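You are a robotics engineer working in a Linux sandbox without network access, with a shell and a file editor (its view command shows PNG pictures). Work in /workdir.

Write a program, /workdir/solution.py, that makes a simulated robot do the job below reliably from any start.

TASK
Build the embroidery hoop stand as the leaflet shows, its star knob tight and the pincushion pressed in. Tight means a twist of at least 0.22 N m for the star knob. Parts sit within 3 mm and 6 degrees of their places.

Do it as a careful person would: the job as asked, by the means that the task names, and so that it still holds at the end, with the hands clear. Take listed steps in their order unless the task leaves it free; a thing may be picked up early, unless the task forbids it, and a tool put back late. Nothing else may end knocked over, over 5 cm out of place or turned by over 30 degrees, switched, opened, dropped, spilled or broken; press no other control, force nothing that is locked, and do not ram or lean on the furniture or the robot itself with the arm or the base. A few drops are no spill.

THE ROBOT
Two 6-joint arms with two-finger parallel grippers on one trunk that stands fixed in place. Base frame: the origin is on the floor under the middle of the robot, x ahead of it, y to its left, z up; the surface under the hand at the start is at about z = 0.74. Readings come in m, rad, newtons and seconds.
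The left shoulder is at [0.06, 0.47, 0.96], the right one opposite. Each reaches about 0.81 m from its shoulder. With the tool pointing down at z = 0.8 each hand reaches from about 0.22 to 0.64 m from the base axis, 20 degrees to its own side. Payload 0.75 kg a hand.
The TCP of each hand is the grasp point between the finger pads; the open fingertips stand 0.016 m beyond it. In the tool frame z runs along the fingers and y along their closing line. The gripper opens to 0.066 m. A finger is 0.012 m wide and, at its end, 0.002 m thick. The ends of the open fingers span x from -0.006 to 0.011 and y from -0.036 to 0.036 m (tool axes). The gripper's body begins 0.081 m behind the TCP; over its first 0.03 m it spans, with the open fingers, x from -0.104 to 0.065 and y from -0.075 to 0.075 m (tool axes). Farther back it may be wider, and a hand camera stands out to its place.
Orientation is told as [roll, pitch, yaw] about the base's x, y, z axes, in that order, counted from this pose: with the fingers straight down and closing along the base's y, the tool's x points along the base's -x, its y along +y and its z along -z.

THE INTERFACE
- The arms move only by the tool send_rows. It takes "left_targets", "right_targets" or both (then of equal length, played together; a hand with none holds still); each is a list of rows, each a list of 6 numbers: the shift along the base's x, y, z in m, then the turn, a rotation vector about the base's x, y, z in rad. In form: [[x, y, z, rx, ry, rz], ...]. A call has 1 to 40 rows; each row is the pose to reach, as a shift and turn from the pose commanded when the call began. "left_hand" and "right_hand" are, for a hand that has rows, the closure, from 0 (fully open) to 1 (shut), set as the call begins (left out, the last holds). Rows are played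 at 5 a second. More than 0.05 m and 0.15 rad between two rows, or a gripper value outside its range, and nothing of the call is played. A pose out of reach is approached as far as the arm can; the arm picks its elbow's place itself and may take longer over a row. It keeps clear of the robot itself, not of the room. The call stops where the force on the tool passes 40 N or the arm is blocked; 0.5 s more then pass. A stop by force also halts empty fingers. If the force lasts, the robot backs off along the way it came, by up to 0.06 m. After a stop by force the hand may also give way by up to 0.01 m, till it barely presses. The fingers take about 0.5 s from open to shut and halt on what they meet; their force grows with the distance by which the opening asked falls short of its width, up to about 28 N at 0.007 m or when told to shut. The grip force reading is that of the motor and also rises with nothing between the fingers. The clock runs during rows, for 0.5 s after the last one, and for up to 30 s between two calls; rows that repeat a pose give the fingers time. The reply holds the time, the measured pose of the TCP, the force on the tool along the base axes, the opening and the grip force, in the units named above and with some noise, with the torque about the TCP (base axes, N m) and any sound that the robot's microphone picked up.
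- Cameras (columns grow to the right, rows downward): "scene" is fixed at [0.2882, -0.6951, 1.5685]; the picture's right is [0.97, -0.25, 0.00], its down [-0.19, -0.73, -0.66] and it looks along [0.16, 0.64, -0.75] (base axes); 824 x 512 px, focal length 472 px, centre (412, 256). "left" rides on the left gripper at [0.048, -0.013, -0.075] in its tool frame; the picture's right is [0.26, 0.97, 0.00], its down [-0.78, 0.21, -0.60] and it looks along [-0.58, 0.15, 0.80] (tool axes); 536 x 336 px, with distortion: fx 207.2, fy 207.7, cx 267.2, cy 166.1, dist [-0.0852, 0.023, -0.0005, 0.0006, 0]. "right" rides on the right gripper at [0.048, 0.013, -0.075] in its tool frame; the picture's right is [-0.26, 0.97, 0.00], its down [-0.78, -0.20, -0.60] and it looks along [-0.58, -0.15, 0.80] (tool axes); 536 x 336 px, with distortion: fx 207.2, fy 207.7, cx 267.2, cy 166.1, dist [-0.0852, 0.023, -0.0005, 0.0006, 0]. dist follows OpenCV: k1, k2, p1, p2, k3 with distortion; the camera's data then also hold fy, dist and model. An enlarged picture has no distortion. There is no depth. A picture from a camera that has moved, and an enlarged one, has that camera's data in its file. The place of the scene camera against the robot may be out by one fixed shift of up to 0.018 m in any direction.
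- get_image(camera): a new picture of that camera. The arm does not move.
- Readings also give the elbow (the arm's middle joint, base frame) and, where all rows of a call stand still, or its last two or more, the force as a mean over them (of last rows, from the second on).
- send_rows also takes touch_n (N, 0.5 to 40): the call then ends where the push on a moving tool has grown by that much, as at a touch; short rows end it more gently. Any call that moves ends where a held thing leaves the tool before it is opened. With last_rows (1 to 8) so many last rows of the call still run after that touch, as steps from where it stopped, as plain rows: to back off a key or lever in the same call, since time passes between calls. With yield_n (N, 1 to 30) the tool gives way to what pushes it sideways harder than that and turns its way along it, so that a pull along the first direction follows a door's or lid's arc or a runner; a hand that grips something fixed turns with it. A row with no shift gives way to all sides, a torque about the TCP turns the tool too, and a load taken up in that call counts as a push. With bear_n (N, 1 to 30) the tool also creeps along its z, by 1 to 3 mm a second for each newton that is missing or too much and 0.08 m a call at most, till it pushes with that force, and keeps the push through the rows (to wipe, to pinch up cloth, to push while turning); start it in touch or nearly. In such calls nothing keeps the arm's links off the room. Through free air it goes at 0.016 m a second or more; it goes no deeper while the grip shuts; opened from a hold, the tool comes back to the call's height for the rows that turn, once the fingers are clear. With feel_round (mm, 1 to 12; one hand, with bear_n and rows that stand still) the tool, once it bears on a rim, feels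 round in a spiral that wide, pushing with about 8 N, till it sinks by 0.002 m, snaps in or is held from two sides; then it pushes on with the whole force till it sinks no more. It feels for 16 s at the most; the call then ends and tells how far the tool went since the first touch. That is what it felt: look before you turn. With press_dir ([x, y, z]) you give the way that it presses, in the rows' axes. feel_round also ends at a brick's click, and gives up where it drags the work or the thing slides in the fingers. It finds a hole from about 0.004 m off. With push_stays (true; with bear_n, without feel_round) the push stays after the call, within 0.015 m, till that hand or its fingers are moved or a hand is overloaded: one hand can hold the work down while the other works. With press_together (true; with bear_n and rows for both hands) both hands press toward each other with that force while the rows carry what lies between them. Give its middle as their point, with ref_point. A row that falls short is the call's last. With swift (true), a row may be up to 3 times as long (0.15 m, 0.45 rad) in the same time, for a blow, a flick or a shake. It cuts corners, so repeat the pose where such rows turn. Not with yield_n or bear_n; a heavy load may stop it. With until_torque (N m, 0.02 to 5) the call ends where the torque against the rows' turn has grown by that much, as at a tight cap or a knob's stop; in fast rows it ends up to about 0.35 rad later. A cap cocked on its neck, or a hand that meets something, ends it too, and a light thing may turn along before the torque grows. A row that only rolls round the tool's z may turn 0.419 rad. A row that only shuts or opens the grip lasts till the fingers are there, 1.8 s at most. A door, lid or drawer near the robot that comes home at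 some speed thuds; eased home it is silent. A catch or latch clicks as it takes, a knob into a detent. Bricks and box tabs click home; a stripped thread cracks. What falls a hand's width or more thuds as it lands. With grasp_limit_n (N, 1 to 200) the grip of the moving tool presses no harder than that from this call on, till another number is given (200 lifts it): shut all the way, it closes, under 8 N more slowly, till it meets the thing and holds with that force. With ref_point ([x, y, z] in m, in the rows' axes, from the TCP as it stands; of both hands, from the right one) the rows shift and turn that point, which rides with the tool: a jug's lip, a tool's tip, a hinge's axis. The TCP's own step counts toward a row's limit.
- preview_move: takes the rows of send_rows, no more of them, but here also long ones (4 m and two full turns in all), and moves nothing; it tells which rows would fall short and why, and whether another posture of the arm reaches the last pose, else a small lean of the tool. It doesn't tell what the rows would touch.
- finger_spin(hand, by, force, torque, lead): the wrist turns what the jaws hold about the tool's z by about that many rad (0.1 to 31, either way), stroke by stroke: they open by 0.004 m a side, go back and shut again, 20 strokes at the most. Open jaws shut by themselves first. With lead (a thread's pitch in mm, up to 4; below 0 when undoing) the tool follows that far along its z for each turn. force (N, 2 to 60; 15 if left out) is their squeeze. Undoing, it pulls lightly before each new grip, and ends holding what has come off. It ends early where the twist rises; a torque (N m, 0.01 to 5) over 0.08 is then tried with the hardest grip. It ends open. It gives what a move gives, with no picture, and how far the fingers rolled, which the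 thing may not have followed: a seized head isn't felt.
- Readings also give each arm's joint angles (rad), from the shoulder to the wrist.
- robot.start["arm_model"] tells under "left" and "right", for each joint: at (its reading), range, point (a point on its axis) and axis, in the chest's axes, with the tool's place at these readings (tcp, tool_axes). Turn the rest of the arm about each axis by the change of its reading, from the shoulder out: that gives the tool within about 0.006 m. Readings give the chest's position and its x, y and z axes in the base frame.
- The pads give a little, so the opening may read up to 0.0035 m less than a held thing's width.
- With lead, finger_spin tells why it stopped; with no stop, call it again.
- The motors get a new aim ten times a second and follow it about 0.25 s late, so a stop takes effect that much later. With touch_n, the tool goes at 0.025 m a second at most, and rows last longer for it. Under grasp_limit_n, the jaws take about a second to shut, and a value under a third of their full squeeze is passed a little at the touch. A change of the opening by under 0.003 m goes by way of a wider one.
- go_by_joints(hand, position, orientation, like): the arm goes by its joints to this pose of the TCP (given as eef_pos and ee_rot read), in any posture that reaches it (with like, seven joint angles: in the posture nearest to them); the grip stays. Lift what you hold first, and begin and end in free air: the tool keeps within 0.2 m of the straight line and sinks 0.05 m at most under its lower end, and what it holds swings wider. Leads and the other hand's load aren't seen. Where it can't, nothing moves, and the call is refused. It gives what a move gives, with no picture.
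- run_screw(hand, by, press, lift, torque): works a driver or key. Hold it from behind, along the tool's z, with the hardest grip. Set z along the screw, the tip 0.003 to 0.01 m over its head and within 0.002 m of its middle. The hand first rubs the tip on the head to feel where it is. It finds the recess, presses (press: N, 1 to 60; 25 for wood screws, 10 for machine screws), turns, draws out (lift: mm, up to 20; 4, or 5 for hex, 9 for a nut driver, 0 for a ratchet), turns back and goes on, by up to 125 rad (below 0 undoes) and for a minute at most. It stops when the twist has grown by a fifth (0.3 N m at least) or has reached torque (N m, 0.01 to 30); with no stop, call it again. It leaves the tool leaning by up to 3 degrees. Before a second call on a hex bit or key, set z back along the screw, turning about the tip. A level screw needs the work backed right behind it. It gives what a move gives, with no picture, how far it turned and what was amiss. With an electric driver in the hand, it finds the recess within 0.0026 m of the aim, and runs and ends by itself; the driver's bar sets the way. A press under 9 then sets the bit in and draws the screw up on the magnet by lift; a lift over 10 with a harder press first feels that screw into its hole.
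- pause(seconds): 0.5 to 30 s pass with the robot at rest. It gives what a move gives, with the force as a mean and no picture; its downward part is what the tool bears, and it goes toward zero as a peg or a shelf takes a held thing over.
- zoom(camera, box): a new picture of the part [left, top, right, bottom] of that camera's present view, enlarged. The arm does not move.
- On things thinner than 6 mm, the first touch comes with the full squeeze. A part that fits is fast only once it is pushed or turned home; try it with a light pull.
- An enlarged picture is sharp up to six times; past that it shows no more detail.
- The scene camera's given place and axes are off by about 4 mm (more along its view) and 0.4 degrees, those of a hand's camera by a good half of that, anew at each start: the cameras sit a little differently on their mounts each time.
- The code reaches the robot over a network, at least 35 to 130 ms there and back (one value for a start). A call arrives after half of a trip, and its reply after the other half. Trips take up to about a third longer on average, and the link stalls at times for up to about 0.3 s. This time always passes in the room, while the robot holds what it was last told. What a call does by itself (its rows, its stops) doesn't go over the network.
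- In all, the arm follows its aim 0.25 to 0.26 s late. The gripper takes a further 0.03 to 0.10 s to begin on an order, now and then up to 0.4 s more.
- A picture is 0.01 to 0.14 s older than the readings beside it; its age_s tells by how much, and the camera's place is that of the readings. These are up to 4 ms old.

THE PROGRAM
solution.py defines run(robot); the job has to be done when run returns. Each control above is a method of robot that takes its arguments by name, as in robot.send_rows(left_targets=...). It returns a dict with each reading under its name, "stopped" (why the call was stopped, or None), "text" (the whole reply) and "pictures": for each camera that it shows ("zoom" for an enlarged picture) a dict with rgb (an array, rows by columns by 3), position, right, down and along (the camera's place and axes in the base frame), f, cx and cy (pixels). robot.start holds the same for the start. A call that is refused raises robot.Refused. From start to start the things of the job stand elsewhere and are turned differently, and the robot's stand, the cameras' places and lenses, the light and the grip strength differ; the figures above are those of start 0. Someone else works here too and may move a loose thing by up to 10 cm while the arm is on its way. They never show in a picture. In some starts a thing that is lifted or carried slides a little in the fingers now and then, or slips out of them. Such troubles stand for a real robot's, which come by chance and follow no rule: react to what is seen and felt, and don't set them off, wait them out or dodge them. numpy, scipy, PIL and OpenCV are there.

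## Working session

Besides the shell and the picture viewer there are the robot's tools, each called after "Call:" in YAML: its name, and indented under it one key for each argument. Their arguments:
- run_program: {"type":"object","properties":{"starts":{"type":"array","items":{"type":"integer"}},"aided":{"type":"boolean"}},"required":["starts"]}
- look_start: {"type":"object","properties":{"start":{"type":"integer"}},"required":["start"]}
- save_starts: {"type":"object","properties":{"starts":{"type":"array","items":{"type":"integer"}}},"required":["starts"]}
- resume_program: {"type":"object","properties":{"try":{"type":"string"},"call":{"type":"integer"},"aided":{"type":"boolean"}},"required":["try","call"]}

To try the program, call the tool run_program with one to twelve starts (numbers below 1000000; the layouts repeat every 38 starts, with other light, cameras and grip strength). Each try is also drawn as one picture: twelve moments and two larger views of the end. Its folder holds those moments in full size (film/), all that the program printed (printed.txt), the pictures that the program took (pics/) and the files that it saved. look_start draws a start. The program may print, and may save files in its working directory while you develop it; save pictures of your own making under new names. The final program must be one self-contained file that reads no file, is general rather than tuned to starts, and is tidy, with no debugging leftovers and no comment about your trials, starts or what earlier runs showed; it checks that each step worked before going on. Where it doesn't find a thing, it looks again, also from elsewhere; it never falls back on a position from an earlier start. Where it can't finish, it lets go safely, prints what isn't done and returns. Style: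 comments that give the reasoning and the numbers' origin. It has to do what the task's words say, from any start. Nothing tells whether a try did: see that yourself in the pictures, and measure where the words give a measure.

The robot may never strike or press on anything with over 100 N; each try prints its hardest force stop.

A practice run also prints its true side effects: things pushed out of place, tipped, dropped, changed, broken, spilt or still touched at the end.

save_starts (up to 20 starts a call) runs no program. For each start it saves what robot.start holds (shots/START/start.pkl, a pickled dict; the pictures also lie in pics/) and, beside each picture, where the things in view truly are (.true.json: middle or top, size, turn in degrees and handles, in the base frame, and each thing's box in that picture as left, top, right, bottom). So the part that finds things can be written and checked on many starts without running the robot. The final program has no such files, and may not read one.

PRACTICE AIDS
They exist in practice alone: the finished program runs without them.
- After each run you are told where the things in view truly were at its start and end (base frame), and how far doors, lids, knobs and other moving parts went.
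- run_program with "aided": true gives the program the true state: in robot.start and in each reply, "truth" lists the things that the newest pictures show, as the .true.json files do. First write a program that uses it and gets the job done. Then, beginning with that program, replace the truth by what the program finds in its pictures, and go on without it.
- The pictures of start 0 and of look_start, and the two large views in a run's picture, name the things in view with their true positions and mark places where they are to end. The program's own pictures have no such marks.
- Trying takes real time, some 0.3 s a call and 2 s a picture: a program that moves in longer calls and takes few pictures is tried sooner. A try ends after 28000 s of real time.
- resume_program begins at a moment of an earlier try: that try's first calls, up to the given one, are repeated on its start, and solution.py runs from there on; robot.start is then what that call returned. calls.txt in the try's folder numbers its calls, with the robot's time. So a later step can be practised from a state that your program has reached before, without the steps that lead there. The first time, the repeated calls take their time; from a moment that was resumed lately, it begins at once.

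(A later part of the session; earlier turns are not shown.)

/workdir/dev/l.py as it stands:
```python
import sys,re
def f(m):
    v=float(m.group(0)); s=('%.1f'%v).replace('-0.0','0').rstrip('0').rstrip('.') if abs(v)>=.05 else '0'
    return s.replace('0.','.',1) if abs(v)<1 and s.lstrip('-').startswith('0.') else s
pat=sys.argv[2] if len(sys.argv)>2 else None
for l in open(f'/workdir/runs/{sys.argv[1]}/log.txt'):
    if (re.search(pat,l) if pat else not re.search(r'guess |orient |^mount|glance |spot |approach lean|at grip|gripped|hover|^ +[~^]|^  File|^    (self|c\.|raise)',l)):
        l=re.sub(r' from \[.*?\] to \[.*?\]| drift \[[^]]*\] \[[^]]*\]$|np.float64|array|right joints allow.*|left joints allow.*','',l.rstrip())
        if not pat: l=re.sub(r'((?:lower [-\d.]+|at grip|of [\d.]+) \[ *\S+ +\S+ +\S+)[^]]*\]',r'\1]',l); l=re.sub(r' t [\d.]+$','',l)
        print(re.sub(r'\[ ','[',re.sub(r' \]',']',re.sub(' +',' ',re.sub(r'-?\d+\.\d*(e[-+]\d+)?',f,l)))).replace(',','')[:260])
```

Call:
run_program:
  starts: [1,3,7,11,12,14]
  aided: true

```text
start 1: the program ran to its end; ended at 536 s after 255 calls; force stops 0; side effects: none; picture: runs/021_start1/film.png
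truly, at the start (base frame, m): hoop stand base middle [0.492, -0.063, 0.785], turned -89.0 degrees; round column middle [0.656, -0.064, 0.758], turned 88.0 degrees; dark cross arm middle [0.413, 0.199, 0.763], turned -89.0 degrees; pale cross arm middle [0.31, 0.166, 0.747], turned 92.0 degrees; thick washer middle [0.398, -0.232, 0.759], turned 167.0 degrees; rose cotton spool middle [0.355, -0.122, 0.76], turned 16.0 degrees; lugged inner hoop middle [0.579, 0.269, 0.764], turned 114.0 degrees; dark outer hoop middle [0.615, -0.428, 0.759], turned 138.0 degrees; hoop leg middle [0.448, -0.246, 0.791], turned -93.0 degrees; hoop leg middle [0.445, -0.306, 0.791], turned -93.0 degrees; hoop leg middle [0.442, -0.366, 0.791], turned -93.0 degrees; hoop leg middle [0.439, -0.426, 0.791], turned -93.0 degrees; star knob middle [0.625, -0.229, 0.767], turned 145.0 degrees; pincushion middle [0.442, -0.525, 0.761], turned 172.0 degrees; hoop parts board middle [0.478, 0.201, 0.748], turned -89.0 degrees; leg parts board middle [0.503, -0.339, 0.755], turned -93.0 degrees
truly, at the end (base frame, m): hoop stand base middle [0.448, -0.072, 0.785], turned -62.0 degrees; round column middle [0.656, -0.064, 0.758], turned 88.0 degrees; dark cross arm middle [0.413, 0.199, 0.763], turned -89.0 degrees; pale cross arm middle [0.31, 0.166, 0.747], turned 92.0 degrees; thick washer middle [0.398, -0.232, 0.759], turned 167.0 degrees; rose cotton spool middle [0.525, -0.125, 0.784], turned 76.0 degrees; lugged inner hoop middle [0.579, 0.269, 0.764], turned 114.0 degrees; dark outer hoop middle [0.615, -0.428, 0.759], turned 138.0 degrees; hoop leg middle [0.448, -0.246, 0.791], turned -93.0 degrees; hoop leg middle [0.445, -0.306, 0.791], turned -93.0 degrees; hoop leg middle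 [0.442, -0.366, 0.791], turned -93.0 degrees; hoop leg middle [0.439, -0.426, 0.791], turned -93.0 degrees; star knob middle [0.625, -0.229, 0.767], turned 145.0 degrees; pincushion middle [0.361, -0.486, 0.759], turned -42.0 degrees; leg parts board middle [0.503, -0.339, 0.755], turned -93.0 degrees; hoop parts board middle [0.478, 0.201, 0.748], turned -89.0 degrees

start 3: the program ran to its end; ended at 1247 s after 552 calls; force stops 0; side effects: none; picture: runs/021_start3/film.png
truly, at the start (base frame, m): hoop stand base middle [0.519, 0.008, 0.785], turned -90.0 degrees; round column middle [0.311, -0.234, 0.765], turned 16.0 degrees; dark cross arm middle [0.548, 0.237, 0.763], turned 179.0 degrees; pale cross arm middle [0.357, 0.248, 0.763], turned 141.0 degrees; thick washer middle [0.311, -0.372, 0.743], turned -157.0 degrees; rose cotton spool middle [0.53, -0.151, 0.776], turned 145.0 degrees; lugged inner hoop middle [0.555, 0.363, 0.764], turned 79.0 degrees; dark outer hoop middle [0.576, -0.348, 0.76], turned 126.0 degrees; hoop leg middle [0.423, -0.159, 0.791], turned -92.0 degrees; hoop leg middle [0.422, -0.219, 0.791], turned -92.0 degrees; hoop leg middle [0.42, -0.279, 0.791], turned -92.0 degrees; hoop leg middle [0.418, -0.339, 0.791], turned -92.0 degrees; star knob middle [0.388, -0.426, 0.751], turned -51.0 degrees; pincushion middle [0.638, 0.009, 0.761], turned -80.0 degrees; leg parts board middle [0.481, -0.25, 0.755], turned -92.0 degrees; hoop parts board middle [0.482, 0.304, 0.748], turned -89.0 degrees
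truly, at the end (base frame, m): hoop stand base middle [0.38, -0.004, 0.785], turned -89.0 degrees; round column middle [0.311, -0.234, 0.765], turned 16.0 degrees; dark cross arm middle [0.548, 0.237, 0.763], turned 179.0 degrees; pale cross arm middle [0.357, 0.248, 0.763], turned 141.0 degrees; thick washer middle [0.311, -0.372, 0.743], turned -157.0 degrees; rose cotton spool middle [0.423, -0.085, 0.784], turned -178.0 degrees; lugged inner hoop middle [0.555, 0.363, 0.764], turned 79.0 degrees; dark outer hoop middle [0.576, -0.348, 0.76], turned 126.0 degrees; hoop leg middle [0.423, -0.159, 0.791], turned -92.0 degrees; hoop leg middle [0.422, -0.219, 0.791], turned -92.0 degrees; hoop leg middle [0.42, -0.279, 0.791], turned -92.0 degrees; hoop leg middle [0.418, -0.339, 0.791], turned -92.0 degrees; star knob middle [0.388, -0.426, 0.751], turned -51.0 degrees; pincushion middle [0.343, -0.087, 0.776], turned -54.0 degrees; hoop parts board middle [0.482, 0.304, 0.748], turned -89.0 degrees; leg parts board middle [0.481, -0.25, 0.755], turned -92.0 degrees

start 7: the program ran to its end; ended at 1101 s after 532 calls; force stops 0; side effects: none; picture: runs/021_start7/film.png
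truly, at the start (base frame, m): hoop stand base middle [0.505, 0.03, 0.785], turned -90.0 degrees; round column middle [0.32, 0.112, 0.758], turned -72.0 degrees; dark cross arm middle [0.395, 0.073, 0.747], turned -90.0 degrees; pale cross arm middle [0.343, 0.308, 0.763], turned -90.0 degrees; thick washer middle [0.328, -0.081, 0.743], turned -50.0 degrees; rose cotton spool middle [0.409, -0.399, 0.76], turned -95.0 degrees; lugged inner hoop middle [0.511, 0.309, 0.764], turned -56.0 degrees; dark outer hoop middle [0.554, -0.249, 0.763], turned -140.0 degrees; hoop leg middle [0.435, -0.155, 0.791], turned -90.0 degrees; hoop leg middle [0.435, -0.215, 0.791], turned -90.0 degrees; hoop leg middle [0.435, -0.275, 0.791], turned -90.0 degrees; hoop leg middle [0.435, -0.335, 0.791], turned -90.0 degrees; star knob middle [0.33, -0.201, 0.753], turned 18.0 degrees; pincushion middle [0.627, 0.012, 0.761], turned 69.0 degrees; hoop parts board middle [0.471, 0.308, 0.748], turned -90.0 degrees; leg parts board middle [0.495, -0.245, 0.755], turned -90.0 degrees
truly, at the end (base frame, m): hoop stand base middle [0.387, 0.004, 0.785], turned -93.0 degrees; round column middle [0.388, 0.04, 0.782], turned -151.0 degrees; dark cross arm middle [0.389, 0.039, 0.807], turned 86.0 degrees; pale cross arm middle [0.389, 0.039, 0.807], turned 176.0 degrees; thick washer middle [0.389, 0.039, 0.817], turned -34.0 degrees; rose cotton spool middle [0.426, -0.08, 0.784], turned -168.0 degrees; lugged inner hoop middle [0.388, 0.04, 0.892], turned 176.0 degrees; dark outer hoop middle [0.383, 0.04, 0.894], turned 83.0 degrees; hoop leg middle [0.384, -0.02, 0.849], turned 178.0 degrees; hoop leg middle [0.329, 0.044, 0.849], turned -94.0 degrees; hoop leg middle [0.448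, 0.034, 0.849], turned -110.0 degrees; hoop leg middle [0.393, 0.099, 0.849], turned -141.0 degrees; star knob middle [0.388, 0.039, 0.83], turned 146.0 degrees; pincushion middle [0.345, -0.076, 0.776], turned 100.0 degrees; hoop parts board middle [0.471, 0.308, 0.748], turned -90.0 degrees; leg parts board middle [0.495, -0.245, 0.755], turned -90.0 degrees

start 11: the program ran to its end; ended at 1098 s after 509 calls; force stops 0; side effects: none; picture: runs/021_start11/film.png
truly, at the start (base frame, m): hoop stand base middle [0.602, 0.129, 0.785], turned -89.0 degrees; round column middle [0.48, -0.298, 0.758], turned -30.0 degrees; dark cross arm middle [0.59, 0.505, 0.763], turned -5.0 degrees; pale cross arm middle [0.41, 0.407, 0.763], turned 117.0 degrees; thick washer middle [0.45, 0.004, 0.743], turned -17.0 degrees; rose cotton spool middle [0.401, -0.103, 0.776], turned 114.0 degrees; lugged inner hoop middle [0.642, 0.346, 0.764], turned -179.0 degrees; dark outer hoop middle [0.648, -0.226, 0.761], turned 151.0 degrees; hoop leg middle [0.486, -0.059, 0.791], turned -90.0 degrees; hoop leg middle [0.486, -0.119, 0.791], turned -90.0 degrees; hoop leg middle [0.486, -0.179, 0.791], turned -90.0 degrees; hoop leg middle [0.486, -0.239, 0.791], turned -90.0 degrees; star knob middle [0.368, -0.182, 0.751], turned 175.0 degrees; pincushion middle [0.422, 0.224, 0.761], turned 101.0 degrees; hoop parts board middle [0.557, 0.405, 0.748], turned -88.0 degrees; leg parts board middle [0.546, -0.149, 0.755], turned -90.0 degrees
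truly, at the end (base frame, m): hoop stand base middle [0.551, 0.117, 0.785], turned -110.0 degrees; round column middle [0.562, 0.15, 0.782], turned -50.0 degrees; dark cross arm middle [0.562, 0.15, 0.807], turned -112.0 degrees; pale cross arm middle [0.563, 0.15, 0.807], turned -21.0 degrees; thick washer middle [0.563, 0.15, 0.816], turned 67.0 degrees; rose cotton spool middle [0.562, 0.025, 0.784], turned 103.0 degrees; lugged inner hoop middle [0.642, 0.346, 0.764], turned -179.0 degrees; dark outer hoop middle [0.648, -0.226, 0.761], turned 151.0 degrees; hoop leg middle [0.486, -0.059, 0.791], turned -90.0 degrees; hoop leg middle [0.486, -0.119, 0.791], turned -90.0 degrees; hoop leg middle [0.486, -0.179, 0.791], turned -90.0 degrees; hoop leg middle [0.486, -0.239, 0.791], turned -90.0 degrees; star knob middle [0.562, 0.15, 0.83], turned -123.0 degrees; pincushion middle [0.487, 0.053, 0.776], turned -172.0 degrees

start 12: the program ran to its end; ended at 1054 s after 557 calls; force stops 0; side effects: none; picture: runs/021_start12/film.png
truly, at the start (base frame, m): hoop stand base middle [0.487, 0.04, 0.785], turned 6.0 degrees; round column middle [0.311, -0.125, 0.774], turned 0.0 degrees; dark cross arm middle [0.352, 0.203, 0.763], turned -178.0 degrees; pale cross arm middle [0.329, 0.348, 0.763], turned -107.0 degrees; thick washer middle [0.42, -0.088, 0.743], turned 137.0 degrees; rose cotton spool middle [0.363, -0.422, 0.76], turned -122.0 degrees; lugged inner hoop middle [0.538, 0.375, 0.764], turned -15.0 degrees; dark outer hoop middle [0.5, -0.257, 0.763], turned -143.0 degrees; hoop leg middle [0.386, -0.157, 0.791], turned -93.0 degrees; hoop leg middle [0.383, -0.217, 0.791], turned -93.0 degrees; hoop leg middle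 [0.38, -0.277, 0.791], turned -93.0 degrees; hoop leg middle [0.377, -0.337, 0.791], turned -93.0 degrees; star knob middle [0.263, -0.331, 0.759], turned -92.0 degrees; pincushion middle [0.496, -0.253, 0.768], turned -93.0 degrees; leg parts board middle [0.441, -0.25, 0.755], turned -93.0 degrees; hoop parts board middle [0.469, 0.29, 0.748], turned -88.0 degrees
truly, at the end (base frame, m): hoop stand base middle [0.395, 0.012, 0.785], turned 6.0 degrees; round column middle [0.361, 0.007, 0.782], turned 17.0 degrees; dark cross arm middle [0.36, 0.008, 0.807], turned -176.0 degrees; pale cross arm middle [0.36, 0.007, 0.807], turned 94.0 degrees; thick washer middle [0.36, 0.007, 0.817], turned 89.0 degrees; rose cotton spool middle [0.472, 0.063, 0.784], turned 147.0 degrees; lugged inner hoop middle [0.538, 0.375, 0.764], turned -15.0 degrees; dark outer hoop middle [0.499, -0.257, 0.763], turned -143.0 degrees; hoop leg middle [0.386, -0.157, 0.791], turned -93.0 degrees; hoop leg middle [0.383, -0.217, 0.791], turned -93.0 degrees; hoop leg middle [0.38, -0.277, 0.791], turned -93.0 degrees; hoop leg middle [0.377, -0.337, 0.791], turned -93.0 degrees; star knob middle [0.263, -0.331, 0.759], turned -92.0 degrees; pincushion middle [0.481, -0.017, 0.776], turned -106.0 degrees; leg parts board middle [0.441, -0.25, 0.755], turned -93.0 degrees; hoop parts board middle [0.469, 0.29, 0.748], turned -88.0 degrees

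start 14: the program ran to its end; ended at 1504 s after 728 calls; force stops 0; side effects: none; picture: runs/021_start14/film.png
truly, at the start (base frame, m): hoop stand base middle [0.546, 0.006, 0.785], turned -171.0 degrees; round column middle [0.354, 0.073, 0.758], turned -174.0 degrees; dark cross arm middle [0.412, 0.161, 0.756], turned 10.0 degrees; pale cross arm middle [0.61, 0.168, 0.756], turned 10.0 degrees; thick washer middle [0.359, -0.011, 0.743], turned -47.0 degrees; rose cotton spool middle [0.367, -0.293, 0.776], turned -4.0 degrees; lugged inner hoop middle [0.614, 0.381, 0.764], turned -59.0 degrees; dark outer hoop middle [0.573, -0.236, 0.763], turned -13.0 degrees; hoop leg middle [0.435, -0.155, 0.791], turned -90.0 degrees; hoop leg middle [0.435, -0.215, 0.791], turned -90.0 degrees; hoop leg middle [0.435, -0.275, 0.791], turned -90.0 degrees; hoop leg middle [0.435, -0.335, 0.791], turned -90.0 degrees; star knob middle [0.375, -0.078, 0.751], turned 80.0 degrees; pincushion middle [0.309, -0.2, 0.761], turned -118.0 degrees; hoop parts board middle [0.495, 0.305, 0.748], turned -90.0 degrees; leg parts board middle [0.495, -0.245, 0.755], turned -90.0 degrees
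truly, at the end (base frame, m): hoop stand base middle [0.402, 0.07, 0.785], turned 162.0 degrees; round column middle [0.435, 0.059, 0.782], turned -107.0 degrees; dark cross arm middle [0.435, 0.06, 0.807], turned -18.0 degrees; pale cross arm middle [0.435, 0.059, 0.807], turned -108.0 degrees; thick washer middle [0.435, 0.06, 0.817], turned -112.0 degrees; rose cotton spool middle [0.311, 0.055, 0.784], turned 117.0 degrees; lugged inner hoop middle [0.435, 0.06, 0.892], turned -18.0 degrees; dark outer hoop middle [0.436, 0.066, 0.894], turned -18.0 degrees; hoop leg middle [0.378, 0.078, 0.849], turned -111.0 degrees; hoop leg middle [0.492, 0.042, 0.849], turned -123.0 degrees; hoop leg middle [0.453, 0.117, 0.849], turned -108.0 degrees; star knob middle [0.435, 0.06, 0.833], turned 160.0 degrees; pincushion middle [0.335, 0.131, 0.776], turned -22.0 degrees; hoop parts board middle [0.495, 0.305, 0.748], turned -90.0 degrees; leg parts board middle [0.495, -0.245, 0.755], turned -90.0 degrees
```

```bash
cd /workdir; wc -l src/*.py; ls dev runs | head -80
```

```text
    94 src/a_geom.py
   199 src/b_shape.py
   108 src/c_parts.py
   266 src/d_vision.py
   327 src/e_hand.py
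   159 src/f_cell.py
   171 src/g_evidence.py
   302 src/h_find.py
   254 src/i_plan.py
   306 src/j_work.py
   248 src/k_job.py
  2434 total
dev:
build.sh
cal1.py
cal2.pkl
cal2.py
cal3.py
cal4.py
cal5.py
cal6.py
cal7.py
col.pkl
common.py
det.py
devlib.py
draw.py
dry.py
dry.sh
e1.py
e10.py
e11.py
e2.py
e3.py
e4.py
e5.py
e6.py
e7.py
e8.py
e9.py
ed.py
fake.py
l.py
lib0.py
models.py
mont.py
plot.py
replay.py
res.py
res2.py
sag.py
t.py
t2.py
top.py
v.py

runs:
001_start0
003_start0
004_start0
005_start18
006_start13
006_start18
007_start16
007_start2
008_start16
009_start16
010_start16
010_start2
011_start16
012_start13
013_start18
014_start18
015_start0
015_start1
015_start10
015_start11
015_start12
015_start14
015_start17
015_start3
015_start5
015_start6
015_start7
015_start9
016_start10
016_start18
016_start19
016_start4
017_start18
017_start4
018_start18
```

```bash
cd /workdir; for s in 1 3; do echo "##### $s"; python dev/l.py 021_start$s '==|TROUBLE|FAILED|GAVE|BUILT|END' | cut -c1-260; done
```

```text
##### 1
== drag .6 right tilt 20 call 47 t 71.8
== carry spool cost .2 right tilt 10 gates call 57 t 123.1
== carry pincushion cost .1 right tilt 0 gates call 85 t 181.1
TROUBLE the pincushion is not where it was t 187.3
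v18GAVE UP Lost('the pincushion is nowhere to be seen') ['pincushion']
END 536.2 calls 255 pics 127 cpu 77 22:30:20
##### 3
== drag .8 left tilt 20 call 64 t 129.6
== carry spool cost .2 right tilt 10 gates call 77 t 162.2
== carry pincushion cost 8.1 left tilt 50 gates call 103 t 205.4
== press 1 .1 right tilt 0 call 127 t 245.1
== carry column cost .4 right tilt 10 gates call 143 t 281.3
TROUBLE the fingers do not get round the column t 319.3
v17== carry column cost .3 right tilt 10 gates call 179 t 362.4
TROUBLE the fingers do not get round the column t 397.3
v19== carry column cost .3 right tilt 10 gates call 213 t 442.8
TROUBLE the fingers do not get round the column t 484.8
v21== carry column cost .3 right tilt 10 gates call 250 t 529.5
TROUBLE the fingers do not get round the column t 570.7
v23== carry column cost .3 right tilt 10 gates call 286 t 615.9
TROUBLE the fingers do not get round the column t 650.2
v25== carry column cost .3 right tilt 10 gates call 319 t 694.9
TROUBLE the fingers do not get round the column t 730.3
v27== carry column cost .3 right tilt 10 gates call 353 t 775.2
TROUBLE the fingers do not get round the column t 805.1
v29== carry column cost .3 right tilt 10 gates call 385 t 850.2
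TROUBLE the fingers do not get round the column t 881.5
v31== carry column cost .3 right tilt 10 gates call 417 t 926.5
TROUBLE the fingers do not get round the column t 955.1
v33== carry column cost .3 right tilt 10 gates call 448 t 1000
TROUBLE the fingers do not get round the column t 1039.1
v35== carry column cost .3 right tilt 10 gates call 483 t 1084.4
TROUBLE the fingers do not get round the column t 1120
v37== carry column cost .3 right tilt 10 gates call 517 t 1164.9
TROUBLE the fingers do not get round the column t 1195.1
v39GAVE UP Lost("the step 'column' keeps failing") ['column']
END 1247.1 calls 552 pics 179 cpu 93 22:39:54
```

```bash
cd /workdir; cat src/j_work.py
```

```text
# ---------------------------------------------------------------- handling

class Handler(Planner):
    """Picks things up, sets them down and fits them on, going by what the hands' cameras see."""

    def __init__(self, robot):
        super().__init__(robot)
        self.subject = None  # the thing that a hand last went for

    def offset(self, part, seat):
        """The twist from the seat to where the part is."""
        return twist_between(nearest_alike(part, seat.T, part.T), part.T)

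    def glance(self, hand, part):
        """Look at a part, and at what carries it, with the hand that is about to take it."""
        root = part.chain()[-1]
        family, before, radius = self.family(root), root.local, root.shape.radius
        points = np.vstack([root.points, part.points])
        view = self.snap(hand.camera, root.centre + (points - root.centre) * (1 + 12 * MM / radius))
        sigma = 3 * MM / radius / DEG
        doubt = spread(2, 0.2, sigma, 0.3) if tilt_of(root.T) < 1 * DEG else spread(2, sigma / 2)
        search([view], family, root, doubt * 1.5, self.blockers)
        fit = Fit([view], family, {hand: hand.uncertainty(hand.q), root: doubt}, self.blockers, (2.5, 1.2, 0.6), {root: before})
        #D show(fit, [view], ''); log('   glance', part.name, np.array(fit.support(*family) + fit.support(part)) * [100, 1, 100, 1], 'drift', twist_between(hand.truly(hand.q, hand.errors), hand.T) / spread(1, 1), 'moved', twist_between(before, root.local) / spread(1, 1))
        # Two things that bear each other out need not be as plain as one alone.
        for body, seen in ((root, family), (part, [part])):
            if fit.support(*seen)[0] < body.plain * (1 if part is root else 0.7):
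                root.local = before
                raise Moved(body)
        hand.believe()

    def hover(self, hand, part, tool, openings):
        """Bring the fingers to just short of this pose at the part, as far open as there is room for.

        Gives the pose as corrected by a last look.
        """
        self.subject = part
        hold, out = inverse(part.T) @ tool, way_out(tool)
        clear = (part.points @ out).max() - carry(tool, TIPS) @ out + 12 * MM
        self.travel(hand, hand.raised(shifted(tool, out * clear), 15 * MM), **hand.jaws(OPEN))
        self.glance(hand, part)
        tool = nearest_alike(part, part.T, tool @ inverse(hold)) @ hold
        room = np.array([self.clearance(tool[None], gripper_skin(round(width / MM) + 3), self.standing(part))[0]
                         for width in openings])
        opening = openings[room > min(room.max() - 0.1 * MM, 0)].max()
        hand.line(shifted(tool, out * clear), **hand.jaws(opening))
        hand.line(shifted(tool, out * 5 * MM))
        return tool

    def pinch(self, part, move):
        """Shut the jaws on the part. Gives the tool pose that was aimed at."""
        hand, width = move.hand, move.grip.width
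        tool = self.hover(hand, part, move.pick, width + np.array([10, 14, 18, 22]) * MM)
        for _ in range(3):
            hand.approach(tool, TIPS)
            miss = twist_between(tool, hand.T)
            #D log('   at grip', miss / spread(1, 1), 'open %.0f' % (hand.width / MM))
            if length(miss[:2]) < 2 * MM and abs(miss[2]) < 1.2 * MM + 0.05 * part.shape.high[2]:
                break
        if length(miss[:3]) > 5 * MM:
            raise Trouble(f"the fingers do not get round the {part.name}")
        hand.set_jaws(0)
        #D log('   gripped %.1f of %.1f' % (hand.width / MM, width / MM), twist_between(tool, hand.T) / spread(1, 1), 't', hand.reply['time_s'])
        if not -(3.5 * MM + 0.1 * width) < hand.width - width < 3 * MM:  # the pads give
            raise Trouble(f"the jaws shut to {hand.width / MM:.0f} mm on the {part.name}")
        return tool

    def pick(self, part, move):
        hand, meant = move.hand, inverse(self.pinch(part, move)) @ part.T
        hand.held, hand.grip = part, move.grip
        part.attach(hand)
        part.local = shifted(part.local, (meant - part.local)[1, 3] * EY)  # the jaws centre it
        hand.rise(25 * MM, 6 * MM)

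    def let_go(self, hand, part):
        hand.set_jaws(hand.width + 14 * MM)
        top = max(body.points[:, 2].max() for body in self.family(part))
        hand.rise(top - carry(hand.T, TIPS)[2] + 15 * MM)

    def release(self, hand, onto=None):
        part, hand.held = hand.held, None
        part.attach(onto)
        self.let_go(hand, part)

    def spot(self, hand, points):
        """Bring the other hand's camera to where it sees the points from the side."""
        spotter, middle = self.other(hand), points.mean(0)
        towards = np.arctan2(*(middle - spotter.shoulder)[1::-1])
        tools = [spotter.viewing(middle, towards + aside * DEG, tilt * DEG, distance)
                 for aside in range(-60, 61, 20) for tilt in (23, 38, 51) for distance in (0.2, 0.26, 0.32)]
        if unit(carry(inverse(spotter.T), middle) - spotter.camera.local[:3, 3]) @ SIGHT > 0.9:
            tools.append(spotter.T)
        tools = np.array(tools)
        eyes = (tools @ spotter.camera.local)[:, :3, 3]
        ways = unit(eyes - middle)
        cost = spotter.strain(tools) + 3 * length(eyes - middle) + ways[:, 2] \
            + (ways @ unit(hand.camera.T[:3, 3] - middle)) ** 2 + 0.3 * (length(eyes - spotter.camera.T[:3, 3]) > MM)
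        cost[self.clearance(tools, gripper_skin(66), self.standing()) < 15 * MM] = np.inf
        best, least = None, np.inf
        for i in np.argsort(cost):
            if cost[i] < least and min(self.arms_apart(spotter, tools[i], shifted(hand.T, -drop * EZ)) for drop in (0, 0.07)) > 20 * MM:
                hidden = hidden_from(eyes[i], points, self.standing() + hand.pieces).mean()
                if cost[i] + 2 * hidden < least:
                    best, least = tools[i], cost[i] + 2 * hidden
        #D log('   spot %.2f' % least, best is not None and (best @ spotter.camera.local)[:3, 3] - middle)
        if best is None:
            raise Trouble("there is no place to watch from")
        if length(twist_between(best, spotter.T)) > 1e-6:
            if min(self.arms_apart(spotter, tool) for tool in self.route(spotter, best)) < 10 * MM:
                self.retire(spotter)
            self.fly(spotter, self.route(spotter, best), **spotter.jaws(OPEN))

    def joint_points(self, part, seat, height):
        """Points round the lower end of the part, this high over its seat, and round what it is about to meet."""
        points = carry(seat.T, part.shape.points[part.shape.points[:, 2] < 25 * MM][::3]) + height * EZ
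        return np.vstack([points + 10 * MM * EZ, points - 20 * MM * EZ])

    def single_out(self, part, views):
        """Search ever more widely for a part, until it is plainly seen."""
        before, best = part.local, (-1, None)
        for size in (2, 5, 10):
            sigma = spread(size, size * MM / min(part.shape.radius, 0.04) / DEG)
            if size > 2 and part.parent in self.hands:
                sigma *= [1, 0.2, 1, 0.2, 1, 0.2]  # between the pads it can only slide and swing
            part.local = before
            search(views, [part], part, sigma, self.blockers, (3, 3, 2, 1.5, 0.8, 0.5)[2 * (size == 2):])
            share = Fit(views, [part], {part: spread(1.5, 3)}, self.blockers, (1.5, 0.8)).support(part)[0]
            if share > best[0] + 0.05:
                best = share, part.local
            if share > part.plain:
                break
        part.local = best[1]

    def watch(self, part, seat, wide=False, play=lying(1.5, 0.7)):
        """Find the part against what carries its seat, with both hands' cameras; play is how that may have shifted.

        A wide look also makes sure that all that is built so far is still in place.
        """
        ground = seat.chain()[-1]
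        built = [body for body in self.family(ground) if body is not part]
        before = {body: body.local for body in (ground, part, *self.hands)}
        points = np.vstack([ground.points, part.points]) if wide else self.joint_points(part, seat, self.offset(part, seat)[2])
        points = np.vstack([points, points.mean(0) + grid(*[(-30 * MM, 30 * MM)] * 3)])
        views = [self.snap(hand.camera, points) for hand in self.hands]
        free = {hand: hand.uncertainty(hand.q) if wide else spread(0.8, 0.15) for hand in self.hands} | {ground: play}
        search(views, built, ground, play * (2.5 if wide else 1.5), self.blockers)
        for hand, view in zip(self.hands, views) if wide else ():
            search([view], built, hand, free[hand], self.blockers, (2, 1.5, 0.8))
        fit = Fit(views, built, free, self.blockers, (2.5, 1.2, 0.6), before)
        if fit.support(*built)[0] < 0.75 * ground.plain:
            #D show(fit, views, ''); log('   ground lost', wide, fit.support(*built))
            for body, local in before.items():
                body.local = local
            if wide:
                raise Moved(ground)
            return self.watch(part, seat, True, 2 * play)
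        self.single_out(part, views)
        free |= {body: spread(0.4, 0.7, 1.5, 0.15) for body in built[1:]} | {part: spread(1.5, 2)}
        fit = Fit(views, built + [part], free, self.blockers, (2, 1.2, 0.8, 0.5), before | {b: b.home for b in built[1:]})
        #D show(fit, views, ''); log('   watch', 'WIDE' * wide, 'off', self.offset(part, seat) / spread(1, 1), 'sup', np.array([fit.support(*b, view=v)[0] for b in ([part], built) for v in views]), 'slid %.1f' % (length(twist_between(before[ground], ground.local)[:3]) / MM), *['LOW %s %d/%d' % (b.name, 100 * fit.support(b)[0], fit.support(b)[1]) for b in built if fit.support(b)[0] < .5 and fit.support(b)[1] > 12], 'drift', *[twist_between(h.truly(h.q, h.errors), h.T)[:3] / MM for h in self.hands])
        for hand in self.hands:
            hand.believe()
        if fit.support(part)[0] < 0.65 * part.plain:
            part.local = before[part]
            raise Trouble(f"the {part.name} is not seen where it should be")
        for body in built[1:] if wide and ground.name == "base" else ():
            share, visible = fit.support(body)
            if (0.55 * body.plain - share) * visible > 5:
                raise Moved(body)
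        return self.offset(part, seat)

    def over(self, hand, seat, height):
        """The tool pose that holds the part this high straight above its seat."""
        return shifted(nearest_alike(hand.held, seat.T, hand.held.T), height * EZ) @ inverse(hand.held.local)

    def sink(self, hand, seat, height):
        """Let the part down along what guides it, in steps, as each millimetre past a jam adds a newton."""
        part, jams = hand.held, 0
        while jams < 2 and (above := self.offset(part, seat)[2] - height) > 2.5 * MM:
            goal = shifted(hand.T, -above / np.ceil(above / (11 * MM)) * EZ)
            hand.line(goal, 6 * MM)
            #D self.tell('sink %.1f' % (height / MM), hand, seat)
            if (hand.T - goal)[2, 3] > 2.5 * MM:
                hand.wriggle(hand.by_wrist(hand.joints_for(goal), TIPS)[0], TIPS, 3 * MM)
                #D self.tell('sink wriggle', hand, seat)
                jams += 1

    def pass_gate(self, hand, seat, gate):
        """Get the held part past a tip or into a rim: aim and push; if it rests on the edge, rub it about."""
        part = hand.held

        def blocked():
            return self.offset(part, seat)[2] > gate - 2.2 * MM

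        for attempt in range(7):
            if not blocked():
                return
            mouth = part.local[:3, 3]
            pressing = hand.approach(self.over(hand, seat, gate - 0.5 * MM), mouth, beyond=5 * MM)
            #D self.tell('peck %.1f' % (gate / MM), hand, seat)
            if blocked():
                hand.wriggle(pressing, mouth, 3 * MM)
                #D self.tell('wriggle', hand, seat)
            if blocked() and attempt % 2 and part.name not in FOLDS:  # its 8 N would swing a part held at one side
                hand.feel_round()
                #D self.tell('felt', hand, seat); log(told(hand.reply))
            self.watch(part, seat)
        raise Trouble(f"the {part.name} does not go on")

    def bring(self, part, move):
        """Bring the held part to just above its first gate, in sight of both hands."""
        hand, seat = move.hand, move.seat
        # The first look is from above the post, as someone may have moved the base meanwhile.
        self.travel(hand, hand.raised(move.put, max(seat.headroom, TABLE_Z + 0.1 - seat.T[2, 3] - seat.short) + 4 * MM))
        self.spot(hand, self.joint_points(part, seat, seat.gates[0]))
        height = self.watch(part, seat, wide=True)[2]
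        if length(self.offset(part, seat)[:2]) > 8 * MM:
            hand.line(self.over(hand, seat, max(height, seat.gates[0] + 10 * MM)))
        hand.line(self.over(hand, seat, seat.gates[0] + 5 * MM))
        #D self.tell('hover', hand, seat)
        self.watch(part, seat)

    def insert(self, hand, seat):
        part = hand.held
        for _ in range(3):
            for gate in seat.gates:
                self.sink(hand, seat, gate + 5 * MM)
                self.pass_gate(hand, seat, gate)
            self.sink(hand, seat, seat.short)
            # Once it is well past its last gate, it drops home when let go.
            if self.offset(part, seat)[2] < seat.short + 2.5 * MM or self.watch(part, seat)[2] < seat.gates[-1] - 4 * MM:
                return
        raise Trouble(f"the {part.name} jams")

    def set_down(self, part, move):
        hand = move.hand
        self.travel(hand, hand.raised(move.put, 25 * MM))
        hand.line(self.over(hand, move.seat, -2 * MM), 6 * MM)
        #D self.tell('down', hand, move.seat)
        self.release(hand)
        part.local = upright((*part.T[:2, 3], move.seat.T[2, 3]), yaw_of(part.T))

    def shove(self, arm):
        hand, tool, shift = self.plan_shove(arm)
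        #D log('== shove', arm.name, hand.name, shift / MM, 'call', self.robot.calls, 't', self.robot.t)
        tool = self.hover(hand, arm, tool, np.zeros(1))
        pressing = hand.approach(tool, TIPS, lift=7 * MM)
        #D log('   in slot', twist_between(tool, hand.T) / spread(1, 1))
        if (hand.T - tool)[2, 3] > 3 * MM:
            hand.wriggle(pressing, TIPS, 4 * MM)
        hand.line(shifted(tool, shift + 4 * MM * unit(shift * [1, 1, 0])), 3 * MM)  # the slot leaves 4 mm of play
        #D log('   shoved', twist_between(tool, hand.T) / spread(1, 1))
        hand.rise(0.04)
        arm.local = shifted(arm.T, shift)
        self.find_again(arm)

    def carry_out(self, part, move):
        #D move.hand and log('== carry', part.name, 'cost %.1f' % move.cost, move.hand.name, 'tilt %.0f' % (tilt_of(move.grip.hold @ pose(DOWN)) / DEG), 'from', part.T[:3, 3], 'to', move.seat.T[:3, 3], 'gates' * len(move.seat.gates[:1]), 'call', self.robot.calls, 't', self.robot.t)
        hand, seat = move.hand, move.seat
        if move.cost > 8 and self.hemmed_in(part):
            return self.shove(part)
        if move.cost == np.inf:
            raise Lost(f"no hand gets the {part.name} to its place")
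        if hand.held is None:
            self.pick(part, move)
        if seat.parent is None:
            return self.set_down(part, move)
        self.bring(part, move)
        try:
            self.insert(hand, seat)
        except Trouble:
            if hand.holds():  # else it may well have dropped home
                raise
        self.release(hand, seat.parent)
        self.check(hand, part, seat)

    def check(self, hand, part, seat, play=lying(1.5, 0.7)):
        """Look whether a part has gone home or hangs where it was let go; failing both, look from elsewhere."""
        home = nearest_alike(part, seat.T, part.T)
        for guess in (home, part.T):
            part.attach(seat.parent, guess)
            with contextlib.suppress(Trouble):
                return self.watch(part, seat, True, play)
        hand.rise(0.04)
        part.attach(seat.parent, home)
        self.spot(hand, self.joint_points(part, seat, 0))
        return self.watch(part, seat, True, 2 * play)

    def recover(self, trouble):
        """Get the hands clear, and look for whatever is no longer known to be where it was."""
        for hand in self.hands:
            if hand.held and not hand.holds():
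                hand.held.attach(None)
                hand.held = None
            if hand.held is None:
                hand.set_jaws(hand.width + 14 * MM)
            hand.rise(0.05)
            hand.anchor()
        lost = trouble.body if isinstance(trouble, Moved) else self.subject
        if lost.parent not in self.hands:
            self.find_again(lost)
        for hand in self.hands:
            if hand.held and lost.name != "base":  # it needs a fresh grip, or has to wait
                self.carry_out(hand.held, self.plan_aside(hand.held, ()))
```

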